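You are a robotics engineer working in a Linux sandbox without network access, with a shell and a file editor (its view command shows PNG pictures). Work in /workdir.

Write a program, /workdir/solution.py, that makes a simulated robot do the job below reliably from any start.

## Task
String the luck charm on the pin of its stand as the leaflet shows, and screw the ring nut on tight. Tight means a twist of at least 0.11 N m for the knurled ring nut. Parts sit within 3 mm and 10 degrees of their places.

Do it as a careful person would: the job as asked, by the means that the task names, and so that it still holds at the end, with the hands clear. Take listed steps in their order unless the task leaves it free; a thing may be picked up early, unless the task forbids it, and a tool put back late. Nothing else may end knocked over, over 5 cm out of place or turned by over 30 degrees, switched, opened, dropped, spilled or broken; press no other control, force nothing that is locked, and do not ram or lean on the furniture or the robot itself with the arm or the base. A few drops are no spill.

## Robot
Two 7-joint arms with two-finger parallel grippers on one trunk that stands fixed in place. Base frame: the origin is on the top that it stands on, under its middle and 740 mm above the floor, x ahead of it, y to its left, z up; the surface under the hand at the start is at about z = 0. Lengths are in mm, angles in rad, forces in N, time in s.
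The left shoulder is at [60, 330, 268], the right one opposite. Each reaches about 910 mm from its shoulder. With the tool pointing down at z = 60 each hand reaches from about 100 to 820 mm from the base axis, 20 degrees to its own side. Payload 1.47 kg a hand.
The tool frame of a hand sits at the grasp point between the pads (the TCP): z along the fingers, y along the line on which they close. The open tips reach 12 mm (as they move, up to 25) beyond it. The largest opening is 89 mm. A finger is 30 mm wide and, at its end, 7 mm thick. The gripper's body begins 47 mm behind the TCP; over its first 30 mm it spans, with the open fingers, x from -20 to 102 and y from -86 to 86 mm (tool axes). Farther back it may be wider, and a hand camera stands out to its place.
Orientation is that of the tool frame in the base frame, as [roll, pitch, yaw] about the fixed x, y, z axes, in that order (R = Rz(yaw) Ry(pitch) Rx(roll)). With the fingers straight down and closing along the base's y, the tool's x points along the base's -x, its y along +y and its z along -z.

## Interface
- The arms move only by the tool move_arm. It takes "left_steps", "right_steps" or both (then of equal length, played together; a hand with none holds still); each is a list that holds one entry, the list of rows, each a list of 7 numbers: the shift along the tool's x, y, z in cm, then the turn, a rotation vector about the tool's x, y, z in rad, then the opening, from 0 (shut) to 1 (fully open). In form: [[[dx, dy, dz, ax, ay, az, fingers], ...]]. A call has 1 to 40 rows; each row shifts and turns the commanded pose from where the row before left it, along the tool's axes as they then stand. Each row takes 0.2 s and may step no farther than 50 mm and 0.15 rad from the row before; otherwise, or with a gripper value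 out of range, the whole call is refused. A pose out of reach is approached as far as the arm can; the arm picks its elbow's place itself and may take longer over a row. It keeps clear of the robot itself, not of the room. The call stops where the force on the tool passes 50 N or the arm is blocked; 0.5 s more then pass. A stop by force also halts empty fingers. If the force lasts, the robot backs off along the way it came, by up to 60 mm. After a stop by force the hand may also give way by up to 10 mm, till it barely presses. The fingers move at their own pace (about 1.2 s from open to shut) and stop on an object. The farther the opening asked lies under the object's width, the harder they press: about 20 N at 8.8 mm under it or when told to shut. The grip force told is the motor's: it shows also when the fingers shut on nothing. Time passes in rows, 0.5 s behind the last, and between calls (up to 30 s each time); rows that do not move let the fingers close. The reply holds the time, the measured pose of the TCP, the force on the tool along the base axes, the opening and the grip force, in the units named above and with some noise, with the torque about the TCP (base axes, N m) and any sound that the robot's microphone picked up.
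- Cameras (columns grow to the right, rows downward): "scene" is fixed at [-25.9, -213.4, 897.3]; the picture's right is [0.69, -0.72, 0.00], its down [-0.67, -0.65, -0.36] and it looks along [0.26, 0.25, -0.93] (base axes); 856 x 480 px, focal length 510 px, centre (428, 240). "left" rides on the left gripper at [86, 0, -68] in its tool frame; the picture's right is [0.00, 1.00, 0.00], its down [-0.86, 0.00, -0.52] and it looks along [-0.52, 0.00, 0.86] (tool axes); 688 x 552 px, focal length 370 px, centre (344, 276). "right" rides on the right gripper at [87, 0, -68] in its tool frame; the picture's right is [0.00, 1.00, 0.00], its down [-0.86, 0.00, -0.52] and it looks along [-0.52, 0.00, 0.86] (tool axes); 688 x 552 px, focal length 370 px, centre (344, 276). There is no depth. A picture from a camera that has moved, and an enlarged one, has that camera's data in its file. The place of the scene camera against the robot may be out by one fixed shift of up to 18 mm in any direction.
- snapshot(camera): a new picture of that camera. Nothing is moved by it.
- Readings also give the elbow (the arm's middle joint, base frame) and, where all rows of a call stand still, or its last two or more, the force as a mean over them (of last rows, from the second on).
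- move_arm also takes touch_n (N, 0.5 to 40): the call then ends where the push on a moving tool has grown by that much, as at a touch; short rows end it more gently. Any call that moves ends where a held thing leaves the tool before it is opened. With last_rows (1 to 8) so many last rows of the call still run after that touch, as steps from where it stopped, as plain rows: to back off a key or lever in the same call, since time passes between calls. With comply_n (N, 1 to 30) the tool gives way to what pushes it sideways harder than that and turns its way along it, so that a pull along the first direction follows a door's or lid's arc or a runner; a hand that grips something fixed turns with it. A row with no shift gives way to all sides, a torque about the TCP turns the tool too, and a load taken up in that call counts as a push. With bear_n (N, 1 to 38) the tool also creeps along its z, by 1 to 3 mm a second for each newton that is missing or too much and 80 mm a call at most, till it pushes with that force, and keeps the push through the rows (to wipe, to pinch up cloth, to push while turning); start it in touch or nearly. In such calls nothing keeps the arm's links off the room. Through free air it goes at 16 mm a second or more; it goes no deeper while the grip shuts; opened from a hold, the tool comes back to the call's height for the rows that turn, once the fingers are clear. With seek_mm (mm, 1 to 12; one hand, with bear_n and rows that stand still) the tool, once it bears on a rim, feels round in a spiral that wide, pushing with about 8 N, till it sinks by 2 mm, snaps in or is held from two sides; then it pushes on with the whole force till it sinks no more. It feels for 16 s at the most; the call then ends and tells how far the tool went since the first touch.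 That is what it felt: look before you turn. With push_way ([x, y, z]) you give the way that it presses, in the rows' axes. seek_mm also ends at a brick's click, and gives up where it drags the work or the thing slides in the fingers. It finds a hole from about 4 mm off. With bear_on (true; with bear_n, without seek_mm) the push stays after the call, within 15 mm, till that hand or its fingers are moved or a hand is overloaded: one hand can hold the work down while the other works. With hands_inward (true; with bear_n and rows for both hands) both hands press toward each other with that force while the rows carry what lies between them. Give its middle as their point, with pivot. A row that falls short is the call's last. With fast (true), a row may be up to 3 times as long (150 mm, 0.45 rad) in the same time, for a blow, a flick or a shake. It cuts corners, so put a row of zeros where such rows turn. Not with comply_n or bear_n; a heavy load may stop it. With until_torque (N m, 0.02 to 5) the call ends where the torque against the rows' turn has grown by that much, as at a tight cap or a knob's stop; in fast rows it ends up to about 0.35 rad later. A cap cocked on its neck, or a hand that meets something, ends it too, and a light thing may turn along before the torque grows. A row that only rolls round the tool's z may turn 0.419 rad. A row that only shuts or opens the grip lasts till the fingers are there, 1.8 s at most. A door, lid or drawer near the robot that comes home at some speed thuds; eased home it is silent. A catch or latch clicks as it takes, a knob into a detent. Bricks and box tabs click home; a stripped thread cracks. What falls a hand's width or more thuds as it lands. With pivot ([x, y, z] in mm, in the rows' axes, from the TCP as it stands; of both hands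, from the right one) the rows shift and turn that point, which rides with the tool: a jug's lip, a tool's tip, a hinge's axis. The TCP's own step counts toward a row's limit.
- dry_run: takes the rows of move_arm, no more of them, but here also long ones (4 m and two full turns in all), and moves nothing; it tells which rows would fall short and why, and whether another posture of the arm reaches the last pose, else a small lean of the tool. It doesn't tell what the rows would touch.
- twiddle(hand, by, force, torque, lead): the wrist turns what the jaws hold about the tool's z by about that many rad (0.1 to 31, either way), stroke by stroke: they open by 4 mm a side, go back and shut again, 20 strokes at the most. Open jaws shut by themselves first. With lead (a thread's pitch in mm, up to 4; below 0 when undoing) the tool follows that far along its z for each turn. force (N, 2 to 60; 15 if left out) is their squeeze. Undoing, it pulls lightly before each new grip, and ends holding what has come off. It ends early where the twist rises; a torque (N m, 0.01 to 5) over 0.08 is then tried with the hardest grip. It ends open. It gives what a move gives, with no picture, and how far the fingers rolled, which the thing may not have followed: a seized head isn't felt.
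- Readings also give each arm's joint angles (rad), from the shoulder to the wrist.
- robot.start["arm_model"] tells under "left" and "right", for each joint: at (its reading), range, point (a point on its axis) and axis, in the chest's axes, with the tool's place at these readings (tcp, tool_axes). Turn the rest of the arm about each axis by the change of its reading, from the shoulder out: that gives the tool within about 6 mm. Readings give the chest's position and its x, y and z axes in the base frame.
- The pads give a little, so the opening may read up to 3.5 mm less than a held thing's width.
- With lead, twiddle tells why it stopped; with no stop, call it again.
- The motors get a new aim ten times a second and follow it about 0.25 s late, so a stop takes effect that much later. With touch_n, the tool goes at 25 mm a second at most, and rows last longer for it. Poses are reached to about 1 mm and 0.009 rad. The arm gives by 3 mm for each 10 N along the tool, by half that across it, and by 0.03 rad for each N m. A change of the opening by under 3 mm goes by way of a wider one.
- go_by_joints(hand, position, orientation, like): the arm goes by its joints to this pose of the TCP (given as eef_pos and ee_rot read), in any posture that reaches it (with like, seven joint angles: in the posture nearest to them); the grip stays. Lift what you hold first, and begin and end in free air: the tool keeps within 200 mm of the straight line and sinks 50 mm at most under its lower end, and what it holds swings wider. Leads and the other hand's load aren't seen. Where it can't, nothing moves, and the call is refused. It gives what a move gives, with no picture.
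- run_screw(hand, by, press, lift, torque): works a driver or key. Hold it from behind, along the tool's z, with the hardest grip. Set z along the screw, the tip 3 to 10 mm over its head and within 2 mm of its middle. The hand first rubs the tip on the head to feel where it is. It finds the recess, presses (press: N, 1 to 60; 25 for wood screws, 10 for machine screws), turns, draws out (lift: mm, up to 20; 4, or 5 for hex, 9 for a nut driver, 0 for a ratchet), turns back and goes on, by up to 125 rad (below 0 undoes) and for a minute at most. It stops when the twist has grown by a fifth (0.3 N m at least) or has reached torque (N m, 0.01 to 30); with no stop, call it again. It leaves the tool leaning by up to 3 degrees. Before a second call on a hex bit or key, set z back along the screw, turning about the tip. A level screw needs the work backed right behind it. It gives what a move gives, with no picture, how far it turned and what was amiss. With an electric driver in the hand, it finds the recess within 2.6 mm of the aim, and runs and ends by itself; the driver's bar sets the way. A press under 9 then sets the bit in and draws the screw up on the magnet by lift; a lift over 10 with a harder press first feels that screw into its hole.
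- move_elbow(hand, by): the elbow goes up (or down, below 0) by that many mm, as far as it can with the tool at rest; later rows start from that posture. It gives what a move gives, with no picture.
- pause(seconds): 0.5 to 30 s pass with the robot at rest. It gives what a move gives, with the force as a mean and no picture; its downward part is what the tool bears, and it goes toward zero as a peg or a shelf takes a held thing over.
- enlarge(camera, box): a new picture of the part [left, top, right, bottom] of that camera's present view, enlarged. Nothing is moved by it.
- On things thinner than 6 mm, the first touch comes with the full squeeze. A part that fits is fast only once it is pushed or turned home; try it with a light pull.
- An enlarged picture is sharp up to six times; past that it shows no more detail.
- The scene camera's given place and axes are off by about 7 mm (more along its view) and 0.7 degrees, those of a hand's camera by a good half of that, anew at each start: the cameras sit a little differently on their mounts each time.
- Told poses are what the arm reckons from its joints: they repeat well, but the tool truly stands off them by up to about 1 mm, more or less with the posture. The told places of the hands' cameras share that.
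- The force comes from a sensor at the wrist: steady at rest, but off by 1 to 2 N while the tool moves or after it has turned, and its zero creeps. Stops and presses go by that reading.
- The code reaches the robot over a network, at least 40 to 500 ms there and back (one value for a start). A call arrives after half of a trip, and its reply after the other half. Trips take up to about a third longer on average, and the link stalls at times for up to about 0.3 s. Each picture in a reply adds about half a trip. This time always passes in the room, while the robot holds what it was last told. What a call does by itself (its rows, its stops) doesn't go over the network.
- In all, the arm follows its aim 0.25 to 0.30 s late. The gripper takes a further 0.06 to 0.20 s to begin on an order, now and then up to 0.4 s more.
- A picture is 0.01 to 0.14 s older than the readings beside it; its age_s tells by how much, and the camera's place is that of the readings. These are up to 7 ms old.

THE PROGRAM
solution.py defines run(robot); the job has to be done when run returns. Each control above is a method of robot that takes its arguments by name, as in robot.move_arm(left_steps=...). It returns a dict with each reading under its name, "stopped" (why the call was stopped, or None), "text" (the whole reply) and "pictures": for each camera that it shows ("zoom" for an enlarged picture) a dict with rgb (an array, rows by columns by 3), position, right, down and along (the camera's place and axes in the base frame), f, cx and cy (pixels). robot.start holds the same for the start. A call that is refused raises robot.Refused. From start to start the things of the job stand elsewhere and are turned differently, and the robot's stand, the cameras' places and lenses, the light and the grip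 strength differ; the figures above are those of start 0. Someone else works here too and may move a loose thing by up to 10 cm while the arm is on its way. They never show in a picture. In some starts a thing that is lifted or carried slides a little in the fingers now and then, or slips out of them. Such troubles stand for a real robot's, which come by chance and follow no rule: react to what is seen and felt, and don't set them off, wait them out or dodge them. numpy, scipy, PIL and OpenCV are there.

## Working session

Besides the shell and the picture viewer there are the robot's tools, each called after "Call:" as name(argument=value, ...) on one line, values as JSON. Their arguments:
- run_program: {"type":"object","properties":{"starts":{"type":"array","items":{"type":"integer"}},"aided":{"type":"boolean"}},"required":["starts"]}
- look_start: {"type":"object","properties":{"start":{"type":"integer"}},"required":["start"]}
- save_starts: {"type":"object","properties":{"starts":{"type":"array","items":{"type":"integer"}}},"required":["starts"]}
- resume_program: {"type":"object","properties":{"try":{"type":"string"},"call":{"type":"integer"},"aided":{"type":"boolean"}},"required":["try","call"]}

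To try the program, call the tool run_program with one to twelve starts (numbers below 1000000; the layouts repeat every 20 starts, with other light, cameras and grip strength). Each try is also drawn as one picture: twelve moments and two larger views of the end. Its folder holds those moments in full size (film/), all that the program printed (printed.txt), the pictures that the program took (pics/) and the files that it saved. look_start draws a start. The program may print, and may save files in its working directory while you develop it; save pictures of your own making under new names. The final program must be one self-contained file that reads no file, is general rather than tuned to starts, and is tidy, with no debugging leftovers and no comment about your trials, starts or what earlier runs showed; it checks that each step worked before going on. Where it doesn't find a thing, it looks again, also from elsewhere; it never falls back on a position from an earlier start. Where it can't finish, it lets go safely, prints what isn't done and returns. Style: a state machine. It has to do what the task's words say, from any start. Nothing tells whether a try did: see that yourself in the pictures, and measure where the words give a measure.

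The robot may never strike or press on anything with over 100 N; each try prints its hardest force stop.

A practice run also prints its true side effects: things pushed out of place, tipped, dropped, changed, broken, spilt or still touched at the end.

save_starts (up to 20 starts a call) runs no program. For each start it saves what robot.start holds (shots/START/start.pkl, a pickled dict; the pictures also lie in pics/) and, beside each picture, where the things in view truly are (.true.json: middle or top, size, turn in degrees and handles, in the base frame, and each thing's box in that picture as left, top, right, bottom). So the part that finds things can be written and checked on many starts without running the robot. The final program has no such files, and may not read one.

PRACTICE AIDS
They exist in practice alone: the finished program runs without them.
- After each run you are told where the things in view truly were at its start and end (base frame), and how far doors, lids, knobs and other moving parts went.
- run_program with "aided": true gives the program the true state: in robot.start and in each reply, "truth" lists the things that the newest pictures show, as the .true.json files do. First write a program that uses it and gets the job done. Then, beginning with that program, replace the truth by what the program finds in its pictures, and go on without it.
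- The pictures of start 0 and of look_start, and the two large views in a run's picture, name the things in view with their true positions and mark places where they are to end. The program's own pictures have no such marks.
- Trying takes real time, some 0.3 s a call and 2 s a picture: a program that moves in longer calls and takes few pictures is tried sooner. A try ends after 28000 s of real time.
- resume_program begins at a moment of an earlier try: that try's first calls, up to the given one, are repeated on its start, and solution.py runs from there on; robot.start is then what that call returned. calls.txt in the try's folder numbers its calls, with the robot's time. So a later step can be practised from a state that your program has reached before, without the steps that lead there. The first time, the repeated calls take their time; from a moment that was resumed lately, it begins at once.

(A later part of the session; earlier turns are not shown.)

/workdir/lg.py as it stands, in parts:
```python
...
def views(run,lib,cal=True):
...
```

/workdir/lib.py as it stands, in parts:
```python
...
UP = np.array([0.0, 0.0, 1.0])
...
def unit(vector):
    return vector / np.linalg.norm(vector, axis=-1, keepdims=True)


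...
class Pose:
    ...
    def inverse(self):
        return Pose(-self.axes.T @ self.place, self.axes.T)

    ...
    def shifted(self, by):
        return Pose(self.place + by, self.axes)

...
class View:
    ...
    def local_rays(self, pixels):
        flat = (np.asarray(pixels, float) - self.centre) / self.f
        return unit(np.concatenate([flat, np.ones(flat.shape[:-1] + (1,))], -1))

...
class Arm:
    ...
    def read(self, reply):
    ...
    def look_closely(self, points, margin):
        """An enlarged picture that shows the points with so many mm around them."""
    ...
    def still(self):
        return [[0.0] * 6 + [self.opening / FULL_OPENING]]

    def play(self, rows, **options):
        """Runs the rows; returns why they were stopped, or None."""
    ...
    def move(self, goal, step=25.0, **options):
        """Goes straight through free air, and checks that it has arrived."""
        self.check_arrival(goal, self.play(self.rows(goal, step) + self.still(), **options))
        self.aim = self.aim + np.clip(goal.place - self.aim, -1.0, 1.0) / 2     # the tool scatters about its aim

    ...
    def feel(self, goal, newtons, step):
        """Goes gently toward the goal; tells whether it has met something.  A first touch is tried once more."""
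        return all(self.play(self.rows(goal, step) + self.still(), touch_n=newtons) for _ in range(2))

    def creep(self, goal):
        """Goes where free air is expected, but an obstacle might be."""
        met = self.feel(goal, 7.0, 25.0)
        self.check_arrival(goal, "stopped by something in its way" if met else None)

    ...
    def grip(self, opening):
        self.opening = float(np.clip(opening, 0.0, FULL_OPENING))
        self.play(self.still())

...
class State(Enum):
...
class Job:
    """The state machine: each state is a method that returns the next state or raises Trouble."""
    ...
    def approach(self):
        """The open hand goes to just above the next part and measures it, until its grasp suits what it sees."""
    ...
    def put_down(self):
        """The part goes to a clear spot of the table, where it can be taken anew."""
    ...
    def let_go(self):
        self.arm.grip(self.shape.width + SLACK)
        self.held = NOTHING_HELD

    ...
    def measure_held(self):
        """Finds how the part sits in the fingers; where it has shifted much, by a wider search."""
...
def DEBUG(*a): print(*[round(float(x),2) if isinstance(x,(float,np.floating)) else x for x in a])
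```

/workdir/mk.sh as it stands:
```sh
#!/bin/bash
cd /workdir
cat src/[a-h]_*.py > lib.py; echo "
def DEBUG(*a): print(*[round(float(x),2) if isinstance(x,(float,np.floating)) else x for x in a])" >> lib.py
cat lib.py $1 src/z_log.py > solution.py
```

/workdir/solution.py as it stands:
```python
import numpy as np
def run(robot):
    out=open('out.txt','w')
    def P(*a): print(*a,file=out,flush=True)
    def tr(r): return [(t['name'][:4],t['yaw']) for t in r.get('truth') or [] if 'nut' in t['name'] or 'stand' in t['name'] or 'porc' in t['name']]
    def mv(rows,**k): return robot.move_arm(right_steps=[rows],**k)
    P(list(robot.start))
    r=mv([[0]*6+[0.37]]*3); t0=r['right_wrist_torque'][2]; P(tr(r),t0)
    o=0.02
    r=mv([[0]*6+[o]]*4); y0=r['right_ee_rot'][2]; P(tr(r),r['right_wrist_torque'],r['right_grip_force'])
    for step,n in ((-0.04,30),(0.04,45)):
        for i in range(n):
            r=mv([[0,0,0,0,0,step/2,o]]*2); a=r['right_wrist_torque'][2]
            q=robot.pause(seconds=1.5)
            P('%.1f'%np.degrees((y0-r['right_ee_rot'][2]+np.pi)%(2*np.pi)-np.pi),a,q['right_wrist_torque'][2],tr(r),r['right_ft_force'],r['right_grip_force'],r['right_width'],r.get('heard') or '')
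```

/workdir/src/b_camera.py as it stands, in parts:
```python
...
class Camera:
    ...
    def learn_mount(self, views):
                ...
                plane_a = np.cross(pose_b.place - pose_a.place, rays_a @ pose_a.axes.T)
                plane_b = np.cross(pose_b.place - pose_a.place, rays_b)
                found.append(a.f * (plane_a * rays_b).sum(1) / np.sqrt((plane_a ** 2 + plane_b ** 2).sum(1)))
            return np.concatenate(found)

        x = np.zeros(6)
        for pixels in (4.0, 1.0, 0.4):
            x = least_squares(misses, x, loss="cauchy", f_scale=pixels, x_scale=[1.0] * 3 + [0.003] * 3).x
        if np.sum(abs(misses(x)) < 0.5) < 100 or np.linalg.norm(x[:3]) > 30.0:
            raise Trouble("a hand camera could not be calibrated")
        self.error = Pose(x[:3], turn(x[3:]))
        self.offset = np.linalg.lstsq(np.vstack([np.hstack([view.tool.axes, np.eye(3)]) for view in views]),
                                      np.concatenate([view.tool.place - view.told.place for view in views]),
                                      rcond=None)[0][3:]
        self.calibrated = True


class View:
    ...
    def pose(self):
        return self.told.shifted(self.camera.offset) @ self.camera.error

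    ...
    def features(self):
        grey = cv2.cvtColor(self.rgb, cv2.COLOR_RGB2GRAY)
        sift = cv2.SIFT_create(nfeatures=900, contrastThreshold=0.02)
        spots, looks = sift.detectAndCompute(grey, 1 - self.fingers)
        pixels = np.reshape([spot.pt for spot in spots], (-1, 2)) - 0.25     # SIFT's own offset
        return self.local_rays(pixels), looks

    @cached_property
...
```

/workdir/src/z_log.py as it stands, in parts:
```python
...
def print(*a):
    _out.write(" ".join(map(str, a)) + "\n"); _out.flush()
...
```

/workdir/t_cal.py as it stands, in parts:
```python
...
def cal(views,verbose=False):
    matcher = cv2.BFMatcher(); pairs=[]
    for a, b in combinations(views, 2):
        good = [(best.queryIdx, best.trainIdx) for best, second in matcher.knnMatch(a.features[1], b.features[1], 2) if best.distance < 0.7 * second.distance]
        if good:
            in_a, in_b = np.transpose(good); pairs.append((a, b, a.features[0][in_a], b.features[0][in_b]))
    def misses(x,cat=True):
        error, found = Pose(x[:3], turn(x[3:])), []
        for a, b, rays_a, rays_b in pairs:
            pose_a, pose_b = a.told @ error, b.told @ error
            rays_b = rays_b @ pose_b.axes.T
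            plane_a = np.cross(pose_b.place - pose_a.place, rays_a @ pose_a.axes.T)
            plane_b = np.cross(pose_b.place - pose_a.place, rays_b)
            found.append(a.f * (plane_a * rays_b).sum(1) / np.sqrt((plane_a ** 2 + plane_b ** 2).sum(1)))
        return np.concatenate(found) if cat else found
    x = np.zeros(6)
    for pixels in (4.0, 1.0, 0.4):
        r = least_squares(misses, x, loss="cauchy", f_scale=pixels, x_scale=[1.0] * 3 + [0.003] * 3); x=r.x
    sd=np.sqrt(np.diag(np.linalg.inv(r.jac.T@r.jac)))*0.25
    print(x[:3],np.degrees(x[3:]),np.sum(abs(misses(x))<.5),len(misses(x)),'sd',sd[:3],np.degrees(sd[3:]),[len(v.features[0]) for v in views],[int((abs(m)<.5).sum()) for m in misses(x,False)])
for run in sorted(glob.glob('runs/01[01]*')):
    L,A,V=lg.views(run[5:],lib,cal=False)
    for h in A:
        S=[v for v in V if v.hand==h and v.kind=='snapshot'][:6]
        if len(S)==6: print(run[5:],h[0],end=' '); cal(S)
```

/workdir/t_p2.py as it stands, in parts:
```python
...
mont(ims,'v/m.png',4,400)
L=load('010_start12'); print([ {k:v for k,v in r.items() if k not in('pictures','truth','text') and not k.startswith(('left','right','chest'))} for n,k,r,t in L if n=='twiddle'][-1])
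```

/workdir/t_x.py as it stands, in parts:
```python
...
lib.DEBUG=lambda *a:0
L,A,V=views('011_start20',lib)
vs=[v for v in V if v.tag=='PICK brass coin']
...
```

Call:
resume_program(try="011_start21", call=354, aided=true)

```text
start 21: the program ran to its end; ended at 1090 s after 152 calls; force stops 0; side effects: ch nut is still touched; picture: runs/013_start21/film.png
truly, at the start (base frame, mm): stringing stand middle [210.0, -61.0, 106.0], turned -95.0 degrees; rosewood bead middle [332.0, -105.0, 9.0], turned 29.0 degrees; large brass coin middle [235.0, -200.0, 19.0], turned -90.0 degrees; jade disc middle [305.0, -200.0, 23.0], turned -90.0 degrees; lacquer bead middle [264.0, 266.0, 13.0], turned -35.0 degrees; jade disc middle [305.0, -275.0, 23.0], turned -90.0 degrees; large brass coin middle [235.0, -275.0, 19.0], turned -90.0 degrees; porcelain bead middle [272.0, 121.0, 17.0], turned -115.0 degrees; knurled ring nut middle [162.0, -214.0, 19.0], turned -85.0 degrees; luck charm leaflet middle [473.0, -69.0, 133.0], turned -91.0 degrees; amber bead middle [307.0, 82.0, 18.0], turned -89.0 degrees; bead board middle [270.0, 146.0, 4.0], turned -89.0 degrees; coin board middle [270.0, -265.0, 11.0], turned -90.0 degrees; onyx bead middle [234.0, 210.0, 17.0], turned -89.0 degrees
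truly, at the end (base frame, mm): stringing stand middle [210.0, -61.0, 106.0], turned -95.0 degrees; rosewood bead middle [210.0, -61.0, 127.0], turned 48.0 degrees; large brass coin middle [210.0, -61.0, 137.0], turned -70.0 degrees; jade disc middle [210.0, -61.0, 143.0], turned -39.0 degrees; lacquer bead middle [211.0, -61.0, 160.0], turned -5.0 degrees; jade disc middle [211.0, -60.0, 178.0], turned -51.0 degrees; large brass coin middle [211.0, -61.0, 184.0], turned -63.0 degrees; porcelain bead middle [211.0, -61.0, 193.0], turned -143.0 degrees; knurled ring nut middle [210.0, -61.0, 221.0], turned -84.0 degrees; amber bead middle [307.0, 82.0, 18.0], turned -89.0 degrees; luck charm leaflet middle [473.0, -69.0, 133.0], turned -91.0 degrees; coin board middle [270.0, -265.0, 11.0], turned -90.0 degrees; bead board middle [270.0, 146.0, 4.0], turned -89.0 degrees; onyx bead middle [234.0, 210.0, 17.0], turned -89.0 degrees
```

```bash
cd /workdir; cat runs/013_start21/out.txt | sed "s/('stri', -95.0), //" | cut -c1-400
```

```text
['stopped', 'text', 'clock', 'left_eef_pos', 'left_ee_rot', 'left_ft_force', 'left_mean force', 'left_wrist_torque', 'left_width', 'left_grip_force', 'left_joint angles', 'left_elbow', 'right_eef_pos', 'right_ee_rot', 'right_ft_force', 'right_mean force', 'right_wrist_torque', 'right_width', 'right_grip_force', 'right_joint angles', 'right_elbow', 'chest position', 'chest axes', 'fingers rolled', 
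[('porc', -142.0), ('knur', -82.0)] -0.01
[('porc', -142.0), ('knur', -82.0)] [0.06, -0.27, -0.03] 21.5
-2.1 -0.16 -0.04 [('porc', -142.0), ('knur', -82.0)] [-1.8, -0.2, 0.8] 21.7 21.8 
-4.5 -0.13 -0.03 [('porc', -142.0), ('knur', -82.0)] [-1.6, -0.1, 0.9] 22.3 21.8 
-6.4 -0.15 -0.02 [('porc', -142.0), ('knur', -81.0)] [-1.3, -0.1, 0.8] 21.6 21.8 
-9.2 -0.14 -0.04 [('porc', -142.0), ('knur', -79.0)] [-1.8, -0.7, 1.3] 21.7 21.8 
-11.2 -0.11 -0.03 [('porc', -142.0), ('knur', -77.0)] [-1.2, 0.0, 0.9] 21.7 21.8 
-13.6 -0.1 0.0 [('porc', -141.0), ('knur', -75.0)] [-0.7, 0.2, 0.9] 21.9 21.8 
-15.6 -0.12 0.0 [('porc', -141.0), ('knur', -73.0)] [-0.6, -0.1, 0.7] 22.1 21.8 
-18.4 -0.11 -0.02 [('porc', -141.0), ('knur', -70.0)] [-0.9, -0.4, 0.7] 22.1 21.8 
-20.5 -0.07 -0.02 [('porc', -141.0), ('knur', -68.0)] [-1.9, -0.1, 0.8] 21.9 21.8 
-22.7 -0.11 -0.03 [('porc', -141.0), ('knur', -66.0)] [-1.3, -0.6, 1.2] 22.0 21.8 
-25.0 -0.05 -0.02 [('porc', -141.0), ('knur', -63.0)] [-1.4, -0.9, 1.3] 22.1 21.8 
-27.4 -0.1 -0.02 [('porc', -141.0), ('knur', -61.0)] [-0.4, 0.2, 0.5] 21.9 21.8 
-29.7 -0.06 0.02 [('porc', -141.0), ('knur', -59.0)] [-1.2, -0.8, 1.0] 21.9 21.8 
-32.0 -0.1 -0.02 [('porc', -141.0), ('knur', -56.0)] [-0.3, 0.1, 0.4] 21.7 21.8 
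-34.1 -0.05 -0.03 [('porc', -141.0), ('knur', -54.0)] [-0.8, -0.3, 0.7] 21.7 21.8 
-37.0 -0.08 -0.05 [('porc', -141.0), ('knur', -51.0)] [-0.6, -0.1, 1.0] 22.3 21.8 
-39.0 -0.09 -0.02 [('porc', -141.0), ('knur', -49.0)] [-0.2, 0.2, 0.5] 21.8 21.8 
-41.1 -0.05 -0.02 [('porc', -141.0), ('knur', -47.0)] [-0.6, -0.5, 0.8] 22.3 21.8 
-43.4 -0.06 -0.03 [('porc', -141.0), ('knur', -45.0)] [0.1, 0.1, 0.4] 21.7 21.8 
-45.8 -0.05 -0.03 [('porc', -141.0), ('knur', -43.0)] [-0.2, -0.8, 0.7] 21.7 21.8 
-48.2 -0.08 -0.03 [('porc', -140.0), ('knur', -40.0)] [-0.2, -0.3, 0.3] 21.6 21.8 
-50.5 -0.03 -0.02 [('porc', -140.0), ('knur', -38.0)] [-0.3, 0.5, 0.1] 21.9 21.8 
-52.8 -0.05 -0.03 [('porc', -140.0), ('knur', -36.0)] [0.3, 0.1, 0.4] 21.8 21.8 
-54.9 -0.04 -0.02 [('porc', -140.0), ('knur', -33.0)] [0.2, -0.5, 0.6] 21.7 21.8 
-57.5 -0.06 -0.03 [('porc', -140.0), ('knur', -31.0)] [0.3, -0.2, 0.4] 22.1 21.8 
-59.6 -0.03 -0.03 [('porc', -140.0), ('knur', -29.0)] [-0.2, 0.0, 0.4] 22.9 21.8 
-61.9 -0.04 -0.02 [('porc', -140.0), ('knur', -26.0)] [0.1, 0.0, 0.6] 22.1 21.8 
-64.3 -0.04 -0.02 [('porc', -140.0), ('knur', -24.0)] [0.4, 0.0, 0.4] 22.1 21.8 
-66.5 -0.04 -0.03 [('porc', -140.0), ('knur', -22.0)] [-0.1, 0.0, 0.6] 22.1 21.8 
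-69.0 -0.04 -0.03 [('porc', -140.0), ('knur', -19.0)] [0.0, 0.1, 0.4] 22.0 21.8 
-66.9 0.01 -0.01 [('porc', -140.0), ('knur', -21.0)] [0.2, 0.3, 0.2] 21.5 21.8 
-64.5 0.03 -0.01 [('porc', -140.0), ('knur', -24.0)] [0.2, 0.4, 0.2] 21.7 21.8 
-62.2 0.03 0.0 [('porc', -140.0), ('knur', -26.0)] [0.1, 0.2, 0.1] 21.8 21.8 
-59.9 0.04 0.0 [('porc', -140.0), ('knur', -28.0)] [0.5, -0.1, 0.2] 22.0 21.8 
-57.7 0.03 0.0 [('porc', -140.0), ('knur', -30.0)] [0.5, 0.2, 0.2] 21.6 21.8 
-55.3 0.03 0.0 [('porc', -140.0), ('knur', -32.0)] [0.0, -0.2, 0.6] 22.0 21.8 
-53.2 0.03 0.01 [('porc', -140.0), ('knur', -35.0)] [-0.6, 0.1, 0.4] 22.1 21.8 
-50.5 0.02 0.0 [('porc', -140.0), ('knur', -37.0)] [0.1, 0.4, 0.3] 21.4 21.8 
-48.6 0.02 0.0 [('porc', -140.0), ('knur', -39.0)] [0.0, -0.3, 0.2] 22.2 21.8 
-46.4 0.02 0.0 [('porc', -141.0), ('knur', -41.0)] [-0.3, -0.4, 0.2] 21.3 21.8 
-43.9 0.06 0.01 [('porc', -141.0), ('knur', -44.0)] [-0.7, -0.2, 0.7] 22.1 21.8 
-41.5 0.01 -0.01 [('porc', -141.0), ('knur', -46.0)] [-0.4, -0.4, 0.3] 22.1 21.8 
-39.2 0.04 0.01 [('porc', -141.0), ('knur', -48.0)] [-0.3, 0.0, 0.4] 21.3 21.8 
-37.1 0.03 0.0 [('porc', -141.0), ('knur', -50.0)] [-0.7, 0.0, 0.7] 22.4 21.8 
-34.8 0.04 0.01 [('porc', -141.0), ('knur', -52.0)] [-0.5, -0.2, 0.3] 21.8 21.8 
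-32.4 0.08 0.01 [('porc', -141.0), ('knur', -54.0)] [-0.4, 0.0, 0.6] 21.9 21.8 
-30.1 0.05 0.01 [('porc', -141.0), ('knur', -56.0)] [-0.8, -0.4, 0.5] 22.2 21.8 
-27.8 0.09 0.01 [('porc', -141.0), ('knur', -58.0)] [-0.7, -0.2, 0.5] 21.7 21.8 
-25.6 0.09 0.01 [('porc', -141.0), ('knur', -60.0)] [-0.2, -0.5, 0.9] 22.2 21.8 
-23.0 0.07 0.01 [('porc', -141.0), ('knur', -62.0)] [-0.5, -0.3, 0.5] 21.7 21.8 
-21.0 0.07 0.02 [('porc', -141.0), ('knur', -64.0)] [-0.6, 0.0, 0.6] 21.8 21.8 
-18.6 0.07 -0.01 [('porc', -141.0), ('knur', -65.0)] [-0.1, 0.1, 0.6] 22.1 21.8 
-16.5 0.13 0.02 [('porc', -141.0), ('knur', -67.0)] [-1.1, -0.2, 0.7] 21.8 21.8 
-13.8 0.09 0.02 [('porc', -141.0), ('knur', -70.0)] [-1.0, -0.3, 0.7] 22.4 21.8 
-11.7 0.14 0.03 [('porc', -141.0), ('knur', -71.0)] [-0.8, -0.8, 0.7] 22.1 21.8 
-9.6 0.16 0.03 [('porc', -142.0), ('knur', -73.0)] [-0.9, -0.7, 0.9] 21.9 21.8 
-6.9 0.11 0.03 [('porc', -142.0), ('knur', -75.0)] [-1.3, -0.4, 0.8] 22.0 21.8 
-5.0 0.12 0.03 [('porc', -142.0), ('knur', -77.0)] [-1.4, -0.5, 0.8] 22.0 22.1 
-2.6 0.1 0.03 [('porc', -142.0), ('knur', -78.0)] [-0.8, -0.3, 0.6] 22.2 22.1 
-0.1 0.11 0.03 [('porc', -142.0), ('knur', -78.0)] [-0.9, 0.0, 0.6] 21.6 22.1 
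2.0 0.13 0.02 [('porc', -142.0), ('knur', -79.0)] [-1.0, -0.3, 0.8] 21.6 22.1 
4.5 0.08 0.02 [('porc', -142.0), ('knur', -79.0)] [-1.2, -0.7, 1.3] 22.0 22.1 
6.9 0.06 0.02 [('porc', -142.0), ('knur', -79.0)] [-1.3, -0.3, 0.9] 21.9 22.1 
8.9 0.06 0.0 [('porc', -142.0), ('knur', -79.0)] [-1.6, -0.6, 0.8] 22.0 22.1 
11.2 0.08 -0.02 [('porc', -142.0), ('knur', -79.0)] [-2.0, -0.7, 0.9] 21.7 21.8 
13.5 0.13 0.04 [('porc', -142.0), ('knur', -80.0)] [-1.2, -0.8, 1.2] 22.1 21.8 
15.6 0.15 0.04 [('porc', -142.0), ('knur', -80.0)] [-1.6, -0.7, 1.0] 21.7 21.8 
18.2 0.1 0.02 [('porc', -142.0), ('knur', -81.0)] [-2.0, -1.0, 1.4] 21.8 21.8 
20.5 0.13 0.0 [('porc', -142.0), ('knur', -81.0)] [-2.1, -1.3, 1.3] 21.6 21.8 
22.7 0.15 0.03 [('porc', -142.0), ('knur', -82.0)] [-1.7, -0.7, 1.1] 21.9 22.1 
25.1 0.13 0.03 [('porc', -142.0), ('knur', -83.0)] [-2.3, -0.9, 1.2] 22.1 22.1 
27.4 0.1 0.03 [('porc', -143.0), ('knur', -83.0)] [-2.8, -0.8, 1.5] 21.5 22.1 
29.5 0.1 0.02 [('porc', -143.0), ('knur', -83.0)] [-2.4, -0.9, 1.2] 21.8 22.1 
32.1 0.07 0.02 [('porc', -143.0), ('knur', -84.0)] [-2.2, -1.1, 1.2] 21.6 22.1 
34.1 0.06 0.03 [('porc', -143.0), ('knur', -84.0)] [-2.4, -1.3, 1.4] 21.9 22.1 
```

```bash
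cd /workdir && for r in runs/01[012]*; do echo $r $(grep -oE "w 2[12]\.[0-9] [0-9.]+" $r/out.txt | tail -n 3); done; cat > t_cal2.py <<'E'
import lg,lib,numpy as np,glob,sys,cv2,time
exec(open('t_cal.py').read().split('for run in')[0].replace(",[int((abs(m)<.5).sum()) for m in misses(x,False)]",""))
def feats(v,n,ct,mode):
    grey = cv2.cvtColor(v.rgb, cv2.COLOR_RGB2GRAY)
    if 'g' in mode: grey=np.uint8(np.sqrt(grey*255.0))
    spots, looks = cv2.SIFT_create(nfeatures=n, contrastThreshold=ct, edgeThreshold=20 if 'e' in mode else 10,sigma=1.3 if 's' in mode else 1.6).detectAndCompute(grey, 1 - v.fingers)
    if 'r' in mode: looks=np.sqrt(looks/looks.sum(1,keepdims=True))
    return v.local_rays(np.reshape([spot.pt for spot in spots], (-1, 2)) - 0.25), looks
for run,h in (('011_start29','right'),('011_start27','left'),('010_start12','left'),('011_start20','right')):
    L,A,V=lg.views(run,lib,cal=False)
    S=[v for v in V if v.hand==h and v.kind=='snapshot'][:6]
    print(run)
    for p in ((900,.02,''),(1000,.005,''),(1000,.005,'r'),(1000,.005,'gr'),(1000,.005,'er'),(1000,.005,'sr'),(1500,.005,'r'),(1500,.005,'esr')):
        t=time.time()
        for v in S: v.features=feats(v,*p)
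        print(p,end=' '); cal(S); 
E
python3 t_cal2.py
```

```text
runs/010_start0
runs/010_start12 w 21.6 26.0 w 21.6 26.5 w 21.6 25.8
runs/010_start14 w 21.6 21.7 w 21.6 21.7 w 21.6 21.8
runs/010_start17 w 21.6 26.0 w 21.6 25.8 w 21.6 25.8
runs/010_start18 w 21.6 27.8 w 21.6 28.4 w 21.6 28.0
runs/010_start2 w 21.6 27.8 w 21.6 27.3 w 21.6 28.2
runs/011_start20
runs/011_start21 w 22.1 22.1 w 22.1 21.9 w 22.1 21.7
runs/011_start24 w 22.1 28.1 w 22.1 27.9 w 22.1 27.4
runs/011_start27 w 22.0 20.7 w 22.0 21.0 w 22.0 20.7
runs/011_start29
runs/011_start30 w 21.6 28.0 w 21.6 27.7 w 21.6 28.3
runs/012_start21 w 21.8 21.9 w 21.8 21.7 w 21.8 22.0
runs/012_start24 w 22.1 27.5 w 22.1 27.8 w 22.1 28.3
runs/012_start27 w 22.0 20.8 w 22.0 20.5 w 22.0 20.8
011_start29
(900, 0.02, '') [ 0.8  -0.05 -0.58] [ 0.03  0.05 -0.12] 62 273 sd [0.33 0.47 0.25] [0.05 0.04 0.07] [110, 266, 320, 302, 83, 59]
(1000, 0.005, '') [ 0.08 -0.19 -0.  ] [ 0.01  0.19 -0.01] 101 481 sd [0.16 0.41 0.23] [0.06 0.02 0.03] [625, 709, 726, 705, 613, 512]
(1000, 0.005, 'r') [ 0.81  0.11 -0.34] [0.04 0.08 0.06] 110 343 sd [0.45 0.41 0.24] [0.05 0.06 0.03] [625, 709, 726, 705, 613, 512]
(1000, 0.005, 'gr') [ 1.66 -1.06 -0.02] [-0.07 -0.01 -0.03] 101 319 sd [0.5  0.61 0.28] [0.08 0.07 0.04] [378, 536, 579, 556, 461, 433]
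(1000, 0.005, 'er') [ 0.35 -0.55 -0.43] [-0.06  0.14  0.08] 124 388 sd [0.41 0.44 0.22] [0.06 0.05 0.03] [686, 699, 718, 797, 684, 577]
(1000, 0.005, 'sr') [ 1.47 -0.01 -0.28] [ 0.08  0.01 -0.14] 130 349 sd [0.43 0.47 0.21] [0.06 0.06 0.03] [729, 660, 706, 790, 658, 721]
(1500, 0.005, 'r') [ 0.81  0.11 -0.34] [0.04 0.08 0.06] 110 343 sd [0.45 0.41 0.24] [0.05 0.06 0.03] [625, 709, 726, 705, 613, 512]
(1500, 0.005, 'esr') [ 0.88  0.35 -0.39] [ 0.12  0.08 -0.06] 158 422 sd [0.38 0.44 0.18] [0.06 0.05 0.03] [1120, 1039, 1085, 1193, 1070, 1108]
011_start27
(900, 0.02, '') [ 0.8  -1.46 -3.61] [-0.46  0.04  0.13] 120 418 sd [0.22 0.3  0.17] [0.04 0.03 0.03] [370, 383, 647, 611, 296, 323]
(1000, 0.005, '') [ 0.99 -1.23 -3.62] [-0.42  0.01  0.12] 131 477 sd [0.22 0.3  0.17] [0.04 0.03 0.03] [712, 633, 709, 748, 515, 685]
(1000, 0.005, 'r') [ 0.97 -1.22 -3.55] [-0.42  0.01  0.12] 136 366 sd [0.2  0.27 0.16] [0.04 0.03 0.03] [712, 633, 709, 748, 515, 685]
(1000, 0.005, 'gr') [ 1.16 -1.05 -3.51] [-0.38 -0.02  0.17] 150 357 sd [0.23 0.32 0.15] [0.04 0.03 0.04] [668, 515, 661, 711, 426, 595]
(1000, 0.005, 'er') [ 0.78 -1.44 -3.46] [-0.45  0.04  0.16] 154 404 sd [0.19 0.25 0.15] [0.04 0.03 0.03] [727, 637, 746, 802, 535, 654]
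(1000, 0.005, 'sr') [ 0.81 -1.53 -3.35] [-0.46  0.03  0.13] 170 408 sd [0.18 0.23 0.13] [0.03 0.03 0.03] [685, 520, 704, 773, 511, 706]
(1500, 0.005, 'r') [ 0.98 -1.2  -3.59] [-0.41  0.01  0.12] 137 398 sd [0.2  0.27 0.16] [0.04 0.03 0.03] [1113, 1067, 1087, 1161, 926, 1107]
(1500, 0.005, 'esr') [ 0.73 -1.53 -3.36] [-0.46  0.05  0.15] 202 487 sd [0.18 0.22 0.12] [0.03 0.03 0.03] [1044, 837, 1070, 1169, 817, 1017]
010_start12
(900, 0.02, '') [-1.82  1.89 -1.72] [ 0.11  0.31 -0.11] 142 485 sd [0.27 0.28 0.2 ] [0.04 0.04 0.03] [512, 463, 353, 392, 375, 542]
(1000, 0.005, '') [-1.67  1.61 -1.51] [ 0.06  0.29 -0.11] 155 553 sd [0.24 0.27 0.19] [0.04 0.03 0.02] [719, 751, 741, 787, 673, 788]
(1000, 0.005, 'r') [-1.18  1.41 -1.46] [ 0.02  0.22 -0.14] 164 432 sd [0.14 0.26 0.18] [0.04 0.02 0.02] [719, 751, 741, 787, 673, 788]
(1000, 0.005, 'gr') [-0.53  1.55 -1.5 ] [ 0.04  0.13 -0.1 ] 153 419 sd [0.34 0.3  0.17] [0.04 0.05 0.03] [623, 626, 604, 704, 541, 677]
(1000, 0.005, 'er') [-1.09  1.27 -1.38] [ 0.    0.2  -0.13] 206 533 sd [0.26 0.24 0.17] [0.03 0.04 0.02] [740, 751, 708, 788, 677, 797]
(1000, 0.005, 'sr') [-0.86  1.13 -1.31] [-0.02  0.18 -0.14] 208 492 sd [0.26 0.23 0.16] [0.03 0.04 0.02] [723, 723, 702, 788, 679, 813]
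(1500, 0.005, 'r') [-1.17  1.45 -1.49] [ 0.03  0.22 -0.14] 169 437 sd [0.14 0.26 0.18] [0.04 0.02 0.02] [1098, 1174, 1169, 1195, 1068, 1191]
(1500, 0.005, 'esr') [-0.99  1.23 -1.39] [-0.01  0.19 -0.13] 241 567 sd [0.24 0.21 0.16] [0.03 0.03 0.02] [1098, 1095, 1085, 1190, 1044, 1201]
011_start20
(900, 0.02, '') [ 2.05 -0.21  4.58] [ 0.17 -0.03  0.26] 353 933 sd [0.13 0.14 0.11] [0.02 0.02 0.02] [529, 714, 584, 723, 698, 283]
(1000, 0.005, '') [ 2.24 -0.2   4.6 ] [ 0.18 -0.05  0.26] 383 973 sd [0.12 0.14 0.11] [0.02 0.02 0.01] [726, 799, 675, 786, 772, 603]
(1000, 0.005, 'r') [ 2.13 -0.2   4.62] [ 0.17 -0.04  0.26] 410 845 sd [0.11 0.13 0.1 ] [0.02 0.02 0.01] [726, 799, 675, 786, 772, 603]
(1000, 0.005, 'gr') [ 2.17 -0.41  4.63] [ 0.14 -0.05  0.28] 391 745 sd [0.13 0.13 0.11] [0.02 0.02 0.02] [657, 725, 596, 728, 684, 511]
(1000, 0.005, 'er') [ 2.1  -0.24  4.63] [ 0.16 -0.03  0.26] 384 801 sd [0.1  0.13 0.11] [0.02 0.02 0.02] [790, 712, 743, 812, 860, 635]
(1000, 0.005, 'sr') [ 2.23 -0.3   4.63] [ 0.16 -0.06  0.25] 452 849 sd [0.1  0.11 0.1 ] [0.02 0.02 0.01] [827, 798, 733, 837, 874, 683]
(1500, 0.005, 'r') [ 2.19 -0.21  4.61] [ 0.16 -0.05  0.28] 457 986 sd [0.11 0.13 0.1 ] [0.02 0.02 0.01] [956, 1111, 989, 1110, 1000, 604]
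(1500, 0.005, 'esr') [ 2.09 -0.32  4.56] [ 0.15 -0.04  0.26] 543 1045 sd [0.1  0.11 0.09] [0.02 0.02 0.01] [1143, 1151, 1102, 1243, 1299, 959]
```

```bash
cd /workdir && python3 - <<'E'
import re
p='src/b_camera.py'; s=open(p).read()
s=s.replace("""        sift = cv2.SIFT_create(nfeatures=900, contrastThreshold=0.02)
        spots, looks = sift.detectAndCompute(grey, 1 - self.fingers)
        pixels = np.reshape([spot.pt for spot in spots], (-1, 2)) - 0.25     # SIFT's own offset
        return self.local_rays(pixels), looks
""","""        sift = cv2.SIFT_create(nfeatures=1500, contrastThreshold=0.005, edgeThreshold=20, sigma=1.3)
        spots, looks = sift.detectAndCompute(grey, 1 - self.fingers)
        pixels = np.reshape([spot.pt for spot in spots], (-1, 2)) - 0.25     # SIFT's own offset
        return self.local_rays(pixels), unit(np.sqrt(looks)) if spots else None
""").replace("< 0.5) < 100 or","< 0.5) < 80 or")
open(p,'w').write(s)
E
cat > src/x_flat.py <<'E'

_survey = Job.survey
def survey(self):
    self.finished = 0; s = _survey(self); self.finished = 1; return s
Job.survey = survey
def find_pin(self):
    self.put_down()
    for press, squeeze, slack in ((0, 10, 11), (0, 4, 11), (12, 10, 4), (12, 4, 4), (28, 10, 4), (28, 4, 4), (3, 2.5, 4)):
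        self.approach()
        arm, part, tool = self.arm, self.grasp.part, self.grasp.tool
        arm.opening = 36 + slack
        arm.move(tool.shifted(44.0 * UP)); arm.creep(tool.shifted(7.0 * UP)); f0 = arm.force
        arm.feel(tool.shifted(-5.0 * UP), 4.0, 1.2)
        if press: arm.play(arm.still() * 8, bear_n=press)
        z0, f1 = arm.tool.place[2], arm.force - f0
        arm.grip(36 - squeeze); arm.play(arm.still() * 2)
        DEBUG('FLAT', press, squeeze, slack, 'z', z0, arm.tool.place[2], 'F', f1, arm.force - f0, 'w', arm.width)
        self.held = arm.tool.inverse() @ part.pose
        arm.look_closely(part.pose.place, 30)
        arm.move(arm.tool.shifted(15.0 * UP), step=2.0)
        try:
            for i in range(8):
                self.measure_held(); arm.read(self.robot.pause(seconds=5.0))
        except Trouble as t: DEBUG('FLAT lost', i, t)
        arm.move(arm.tool.shifted(-10.0 * UP), step=2.0)
        self.let_go()
    return State.DONE
Job.find_pin = find_pin
E
./mk.sh src/x_flat.py
```

```text
(no output)
```

Call:
run_program(starts=[21,24,29], aided=true)

```text
start 21: the program ran to its end; ended at 1164 s after 514 calls; force stops 0; side effects: none; picture: runs/014_start21/film.png
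truly, at the start (base frame, mm): stringing stand middle [210.0, -61.0, 106.0], turned -95.0 degrees; rosewood bead middle [332.0, -105.0, 9.0], turned 29.0 degrees; large brass coin middle [235.0, -200.0, 19.0], turned -90.0 degrees; jade disc middle [305.0, -200.0, 23.0], turned -90.0 degrees; lacquer bead middle [264.0, 266.0, 13.0], turned -35.0 degrees; jade disc middle [305.0, -275.0, 23.0], turned -90.0 degrees; large brass coin middle [235.0, -275.0, 19.0], turned -90.0 degrees; porcelain bead middle [272.0, 121.0, 17.0], turned -115.0 degrees; knurled ring nut middle [162.0, -214.0, 19.0], turned -85.0 degrees; luck charm leaflet middle [473.0, -69.0, 133.0], turned -91.0 degrees; amber bead middle [307.0, 82.0, 18.0], turned -89.0 degrees; bead board middle [270.0, 146.0, 4.0], turned -89.0 degrees; coin board middle [270.0, -265.0, 11.0], turned -90.0 degrees; onyx bead middle [234.0, 210.0, 17.0], turned -89.0 degrees
truly, at the end (base frame, mm): stringing stand middle [210.0, -61.0, 106.0], turned -95.0 degrees; rosewood bead middle [332.0, -105.0, 9.0], turned 29.0 degrees; jade disc middle [301.0, -207.0, 23.0], turned -88.0 degrees; lacquer bead middle [264.0, 266.0, 13.0], turned -35.0 degrees; jade disc middle [303.0, -281.0, 23.0], turned -88.0 degrees; large brass coin middle [332.0, -624.0, 1.0], turned -60.0 degrees; porcelain bead middle [272.0, 121.0, 17.0], turned -115.0 degrees; knurled ring nut middle [162.0, -214.0, 19.0], turned -85.0 degrees; onyx bead middle [234.0, 210.0, 17.0], turned -89.0 degrees; coin board middle [268.0, -272.0, 11.0], turned -88.0 degrees; bead board middle [270.0, 146.0, 4.0], turned -89.0 degrees; amber bead middle [307.0, 82.0, 18.0], turned -89.0 degrees; luck charm leaflet middle [473.0, -69.0, 133.0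], turned -91.0 degrees

start 24: the program ran to its end; ended at 2494 s after 1200 calls; force stops 2, the hardest at 50 N; side effects: none; picture: runs/014_start24/film.png
truly, at the start (base frame, mm): stringing stand middle [239.0, -16.0, 106.0], turned -96.0 degrees; rosewood bead middle [204.0, 208.0, 17.0], turned -104.0 degrees; large brass coin middle [235.0, -150.0, 19.0], turned -90.0 degrees; jade disc middle [305.0, -150.0, 23.0], turned -90.0 degrees; lacquer bead middle [297.0, 263.0, 21.0], turned -119.0 degrees; jade disc middle [305.0, -225.0, 23.0], turned -90.0 degrees; large brass coin middle [235.0, -225.0, 19.0], turned -90.0 degrees; porcelain bead middle [349.0, 75.0, 9.0], turned 36.0 degrees; knurled ring nut middle [353.0, -2.0, 19.0], turned -69.0 degrees; luck charm leaflet middle [480.0, -15.0, 133.0], turned -90.0 degrees; coin board middle [270.0, -215.0, 11.0], turned -90.0 degrees; amber bead middle [301.0, 165.0, 18.0], turned -77.0 degrees; bead board middle [253.0, 221.0, 4.0], turned -77.0 degrees; onyx bead middle [204.0, 277.0, 17.0], turned -77.0 degrees
truly, at the end (base frame, mm): stringing stand middle [239.0, -16.0, 106.0], turned -96.0 degrees; rosewood bead middle [204.0, 208.0, 17.0], turned -104.0 degrees; large brass coin middle [292.0, -377.0, 1.0], turned 166.0 degrees; jade disc middle [305.0, -151.0, 23.0], turned -89.0 degrees; lacquer bead middle [297.0, 263.0, 21.0], turned -119.0 degrees; jade disc middle [306.0, -226.0, 23.0], turned -89.0 degrees; large brass coin middle [291.0, -379.0, 4.0], turned -14.0 degrees; porcelain bead middle [349.0, 75.0, 9.0], turned 36.0 degrees; knurled ring nut middle [353.0, -2.0, 19.0], turned -69.0 degrees; onyx bead middle [204.0, 277.0, 17.0], turned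 -77.0 degrees; bead board middle [253.0, 221.0, 4.0], turned -77.0 degrees; coin board middle [271.0, -216.0, 11.0], turned -90.0 degrees; amber bead middle [301.0, 165.0, 18.0], turned -77.0 degrees; luck charm leaflet middle [480.0, -15.0, 133.0], turned -90.0 degrees

start 29: the program ran to its end; ended at 587 s after 333 calls; force stops 0; side effects: ch coin is still touched; picture: runs/014_start29/film.png
truly, at the start (base frame, mm): stringing stand middle [226.0, 188.0, 106.0], turned 101.0 degrees; rosewood bead middle [167.0, 457.0, 9.0], turned -132.0 degrees; large brass coin middle [235.0, 50.0, 19.0], turned -90.0 degrees; jade disc middle [305.0, 50.0, 23.0], turned -90.0 degrees; lacquer bead middle [339.0, 196.0, 13.0], turned 94.0 degrees; jade disc middle [305.0, -25.0, 23.0], turned -90.0 degrees; large brass coin middle [235.0, -25.0, 19.0], turned -90.0 degrees; porcelain bead middle [213.0, 395.0, 17.0], turned -62.0 degrees; knurled ring nut middle [360.0, -188.0, 19.0], turned -33.0 degrees; luck charm leaflet middle [476.0, 194.0, 133.0], turned -89.0 degrees; amber bead middle [317.0, 335.0, 18.0], turned -89.0 degrees; coin board middle [270.0, -15.0, 11.0], turned -90.0 degrees; bead board middle [281.0, 400.0, 4.0], turned -89.0 degrees; onyx bead middle [245.0, 464.0, 17.0], turned -89.0 degrees
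truly, at the end (base frame, mm): stringing stand middle [226.0, 188.0, 106.0], turned 101.0 degrees; rosewood bead middle [167.0, 457.0, 9.0], turned -132.0 degrees; large brass coin middle [300.0, 521.0, 287.0], turned -70.0 degrees; jade disc middle [305.0, 50.0, 23.0], turned -90.0 degrees; lacquer bead middle [339.0, 196.0, 13.0], turned 94.0 degrees; jade disc middle [305.0, -25.0, 23.0], turned -90.0 degrees; large brass coin middle [192.0, -358.0, 1.0], turned -170.0 degrees; porcelain bead middle [213.0, 395.0, 17.0], turned -62.0 degrees; knurled ring nut middle [360.0, -188.0, 19.0], turned -33.0 degrees; onyx bead middle [245.0, 464.0, 17.0], turned -89.0 degrees; bead board middle [281.0, 400.0, 4.0], turned -89.0 degrees; amber bead middle [317.0, 335.0, 18.0], turned -89.0 degrees; luck charm leaflet middle [476.0, 194.0, 133.0], turned -89.0 degrees; coin board middle [270.0, -15.0, 11.0], turned -90.0 degrees
```

```bash
cd /workdir; for s in 21 24 29; do echo == $s; grep -E "^FLAT|^held|Setb|STATE (PUT|GIVE)" runs/014_start$s/out.txt | python3 -c "
import sys,re
for l in sys.stdin:
    if l.startswith('held'):
        n=re.findall(r'-?[\d.]+',l); print(' %s(%s,%s)'%(n[2],n[3],n[4]),end='')
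    else: print('\n'+l.strip()[:150],end='')
" | head -34; echo; done
```

```text
== 21
 17.37(0.1,0.)
FLAT 0 10 11 z 34.1 35.1 F [-0.4 -0.1  0.7] [-0.3  0.   3.6] w 35.5 16.33(-0.19,-0.) 16.34(-0.19,0.) 16.22(-0.19,-0.) 16.22(-0.19,-0.) 16.33(-0.19,-0.) 16.32(-0.19,-0.) 16.34(-0.19,0.) 16.31(-0.19,-0.)
FLAT 0 4 11 z 33.8 35.1 F [0.  0.3 0.1] [-0.7  1.6  2.5] w 35.5 16.2(-0.19,-0.) 16.26(-0.19,-0.) 16.2(-0.19,-0.) 16.21(-0.19,-0.) 16.24(-0.19,0.) 16.31(-0.19,0.) 16.24(-0.19,0.) 16.25(-0.19,0.)
FLAT 12 10 4 z 34.3 34.8 F [-3.4 -1.5 13.2] [-4.7 -0.6 14.4] w 35.5 16.26(-0.18,-0.) 16.1(-0.18,-0.) 16.18(-0.18,-0.) 16.18(-0.18,-0.) 16.15(-0.18,-0.) 16.07(-0.18,-0.) 16.13(-0.18,-0.) 16.2(-0.18,-0.)
FLAT 12 4 4 z 34.5 34.9 F [-3.6 -1.3 15.5] [-3.6 -1.7 15.8] w 35.5 16.64(-0.19,-0.) 16.59(-0.19,-0.) 16.52(-0.19,-0.01) 16.51(-0.19,-0.01) 16.59(-0.19,-0.01) 16.58(-0.19,-0.01) 16.5(-0.19,-0.01) 16.59(-0.19,-0.01)
FLAT 28 10 4 z 34.1 35.0 F [-7.4 -6.8 31. ] [-13.2  -1.1  35.8] w 35.2
Setback with the brass coin in FIND_PIN: the right arm fell short of its aim 24.2(-0.03,0.01)
Setback with the brass coin in FIND_PIN: no hand can get at it 23.59(-0.1,0.)
Setback with the brass coin in FIND_PIN: the right arm was stopped (right hand): the held thing left the tool; the commanded pose is now the measured  23.55(0.01,0.)
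Setback with the brass coin in FIND_PIN: the right arm was stopped in row 12 (right hand): the held thing left the tool; the commanded pose is now the
Setback with the brass coin in APPROACH: it is nowhere to be seen
Setback with the brass coin in APPROACH: it is nowhere to be seen
Setback with the brass coin in APPROACH: it is nowhere to be seen
Setback with the brass coin in APPROACH: it is nowhere to be seen
Setback with the brass coin in APPROACH: it is nowhere to be seen
Setback with the brass coin in APPROACH: it is nowhere to be seen
STATE GIVE_UP brass coin
== 24
 19.55(-0.,0.)
FLAT 0 10 11 z 32.8 33.9 F [0.  0.  0.3] [-2.5  0.4  4.2] w 35.2 15.77(-0.09,0.01) 15.83(-0.09,0.01) 15.86(-0.09,0.) 15.82(-0.09,0.01) 15.84(-0.09,0.) 15.81(-0.09,0.01) 15.81(-0.09,0.) 15.87(-0.09,0.01)
FLAT 0 4 11 z 32.9 33.6 F [-0.4 -0.1  0.1] [-1.7 -0.1  3.2] w 35.5 15.67(-0.1,0.) 15.8(-0.09,0.) 15.76(-0.1,0.) 15.81(-0.09,0.) 15.82(-0.09,0.) 15.81(-0.09,0.) 15.75(-0.1,0.) 15.8(-0.09,0.)
FLAT 12 10 4 z 33.0 33.5 F [-1.3 -1.1 10.3] [-2.6 -1.6 14.7] w 35.5 15.84(-0.09,0.) 15.77(-0.09,0.) 15.86(-0.09,0.) 15.83(-0.09,0.01) 15.82(-0.09,0.) 15.81(-0.09,0.) 15.76(-0.09,0.) 15.81(-0.09,0.)
FLAT 12 4 4 z 32.8 33.5 F [-1.4 -1.9 10.2] [-2.2 -3.  13.5] w 35.5 15.69(-0.09,0.) 15.69(-0.09,0.) 15.67(-0.09,0.) 15.63(-0.09,0.) 15.65(-0.09,0.) 15.68(-0.09,0.) 15.64(-0.09,0.) 15.62(-0.09,0.)
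FLAT 28 10 4 z 32.4 33.2 F [-6.  -8.9 28.8] [-13.3  -6.2  33.3] w 35.5
Setback with the brass coin in FIND_PIN: the right arm was stopped in row 2 (right hand): the force on the tool passed its limit at 50 N (the readings 22.62(-0.02,0.)
FLAT 0 10 11 z 22.6 23.8 F [0.2 0.2 2. ] [-2.2  1.1  6.3] w 35.8 21.61(0.06,0.) 21.65(0.07,-0.01) 21.48(0.06,0.) 21.59(0.07,0.) 21.52(0.06,0.) 21.61(0.07,0.) 21.47(0.06,0.) 21.46(0.06,0.)
FLAT 0 4 11 z 22.6 23.7 F [-0.1  0.2  2.8] [-1.2  0.1  6.5] w 35.8 21.7(0.06,0.) 21.57(0.06,0.) 21.62(0.06,-0.) 21.68(0.06,0.) 21.59(0.06,0.) 21.67(0.06,0.) 21.7(0.06,0.) 21.6(0.06,0.)
FLAT 12 10 4 z 23.2 23.9 F [-3.3 -1.4 10.7] [-2.5  0.2 12.5] w 35.8 22.01(0.07,0.) 21.69(0.06,-0.) 21.92(0.07,0.) 21.6(0.06,0.) 21.82(0.07,0.) 21.78(0.06,0.) 21.77(0.07,0.) 21.91(0.07,0.)
FLAT 12 4 4 z 23.2 23.7 F [-2.9 -1.5 10.8] [-2.4  0.6 12.3] w 35.8 21.72(0.06,0.01) 21.6(0.06,0.01) 21.59(0.06,0.01) 21.72(0.07,0.) 21.68(0.06,0.01) 21.72(0.07,0.01) 21.65(0.06,0.) 21.72(0.07,0.01)
FLAT 28 10 4 z 22.7 23.6 F [-8.  -2.3 28. ] [-8.7 -0.4 31. ] w 35.8
Setback with the brass coin in FIND_PIN: the right arm fell short of its aim
Setback with the brass coin in APPROACH: it is nowhere to be seen
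STATE PUT_DOWN brass coin 21.94(0.07,-0.)
FLAT 0 10 11 z 22.9 24.1 F [1.  0.8 2.8] [-2.2  0.8  7.4] w 35.8 22.49(-0.03,0.) 22.48(-0.03,0.) 22.49(-0.03,0.) 22.45(-0.03,0.01) 22.47(-0.03,0.) 22.48(-0.03,-0.) 22.43(-0.03,0.01) 22.48(-0.02,0.)
FLAT 0 4 11 z 22.8 24.1 F [-1.4  0.1  3.4] [-1.6  0.5  7. ] w 35.8 22.28(-0.03,0.01) 22.29(-0.03,0.) 22.23(-0.03,0.) 22.12(-0.03,0.01) 22.21(-0.03,0.01) 22.17(-0.03,0.01) 22.25(-0.03,0.) 22.2(-0.03,0.)
FLAT 12 10 4 z 23.4 24.1 F [-4.8  0.6 13.2] [-2.   1.9 11.7] w 35.8 22.5(-0.02,-0.) 22.33(-0.03,0.) 22.26(-0.03,0.) 22.3(-0.03,0.) 22.37(-0.03,0.) 22.26(-0.03,0.) 22.29(-0.03,0.01) 22.3(-0.03,-0.)
FLAT 12 4 4 z 23.5 24.1 F [-4.1 -1.5 12.7] [-3.1 -1.6 12.4] w 35.8 22.14(-0.03,0.) 22.1(-0.03,0.) 22.12(-0.03,0.) 22.13(-0.03,0.) 22.05(-0.03,0.01) 22.1(-0.03,0.) 22.07(-0.03,0.01) 22.12(-0.03,0.01)
FLAT 28 10 4 z 23.1 24.1 F [-9.6 -1.  28. ] [0.4 0.1 0.1] w 35.8 22.21(-0.03,0.01) 22.29(-0.03,-0.) 22.2(-0.03,0.01) 22.08(-0.03,0.01) 22.24(-0.03,0.01) 22.2(-0.03,0.) 22.19(-0.03,0.) 22.22(-0.03,0.)
FLAT 28 4 4 z 23.1 23.9 F [-10.2  -1.   28.3] [-7.6  0.5 26.9] w 35.5
Setback with the brass coin in FIND_PIN: the right arm fell short of its aim
Setback with the brass coin in APPROACH: it is nowhere to be seen
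Setback with the brass coin in APPROACH: it is nowhere to be seen
STATE PUT_DOWN brass coin 22.52(-0.03,0.)
FLAT 0 10 11 z 23.0 24.1 F [-0.1  0.4  2.7] [-0.7 -1.6  5.9] w 35.5 22.63(-0.03,0.) 22.46(-0.03,0.01) 22.47(-0.03,0.) 22.36(-0.03,0.01) 22.45(-0.03,0.01) 22.42(-0.03,0.) 22.35(-0.03,0.01) 22.36(-0.03,0.01)
FLAT 0 4 11 z 22.9 24.0 F [-0.5  0.2  2.6] [-0.4  2.   6.1] w 35.5 22.45(-0.03,0.) 22.41(-0.03,0.) 22.44(-0.03,-0.) 22.49(-0.03,0.) 22.47(-0.03,0.01) 22.43(-0.03,0.) 22.44(-0.03,0.) 22.45(-0.03,0.)
FLAT 12 10 4 z 23.6 24.0 F [-3.3  0.8 11.7] [-5.4  1.7 16.2] w 35.5 22.37(-0.03,0.) 22.24(-0.03,0.01) 22.19(-0.03,0.01) 22.09(-0.03,0.01) 22.19(-0.03,0.) 22.14(-0.03,0.) 22.13(-0.03,0.) 22.15(-0.03,0.01)
FLAT 12 4 4 z 23.4 24.2 F [-4.4  1.2 12.9] [-2.7  4.3 12.7] w 35.5 22.23(-0.03,-0.) 22.2(-0.03,0.) 22.1(-0.03,-0.) 22.09(-0.03,-0.) 22.09(-0.03,-0.) 22.07(-0.03,-0.) 22.07(-0.03,-0.) 22.09(-0.03,0.01)
FLAT 28 10 4 z 23.0 24.0 F [-7.4  2.4 27.4] [-6.5  2.7 29. ] w 35.5
Setback with the brass coin in FIND_PIN: the right arm fell short of its aim
Setback with the brass coin in APPROACH: it is nowhere to be seen
Setback with the brass coin in APPROACH: it is nowhere to be seen
STATE PUT_DOWN brass coin 22.66(-0.02,0.)

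== 29
 16.51(0.01,-0.)
Setback with the brass coin in FIND_PIN: the left arm fell short of its aim 17.68(0.01,0.)
FLAT 0 10 11 z 23.6 24.8 F [0.2 0.  0.1] [ 0.6 -0.6  4.3] w 36.1 23.34(0.,-0.) 23.36(0.,-0.) 23.32(0.,0.)
FLAT lost 3 it has slipped out of the fingers
Setback with the brass coin in FIND_PIN: the right arm was stopped in row 1 (right hand): the held thing left the tool; the commanded pose is now the  23.13(0.,-0.)
Setback with the brass coin in FIND_PIN: the right arm was stopped in row 7 (right hand): the arm was blocked (forearm on something outside); the comm
Setback with the brass coin in RECOVER: the right arm was stopped in row 4 (right hand): the arm was blocked; the commanded pose is now the measured o
Setback with the brass coin in RECOVER: the right arm was stopped in row 3 (right hand): the arm was blocked (forearm on something outside); the comma
Setback with the brass coin in APPROACH: no hand can get at it
Setback with the brass coin in APPROACH: no hand can get at it
Setback with the brass coin in APPROACH: no hand can get at it
Setback with the brass coin in APPROACH: no hand can get at it
Setback with the brass coin in APPROACH: no hand can get at it
STATE GIVE_UP brass coin
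```

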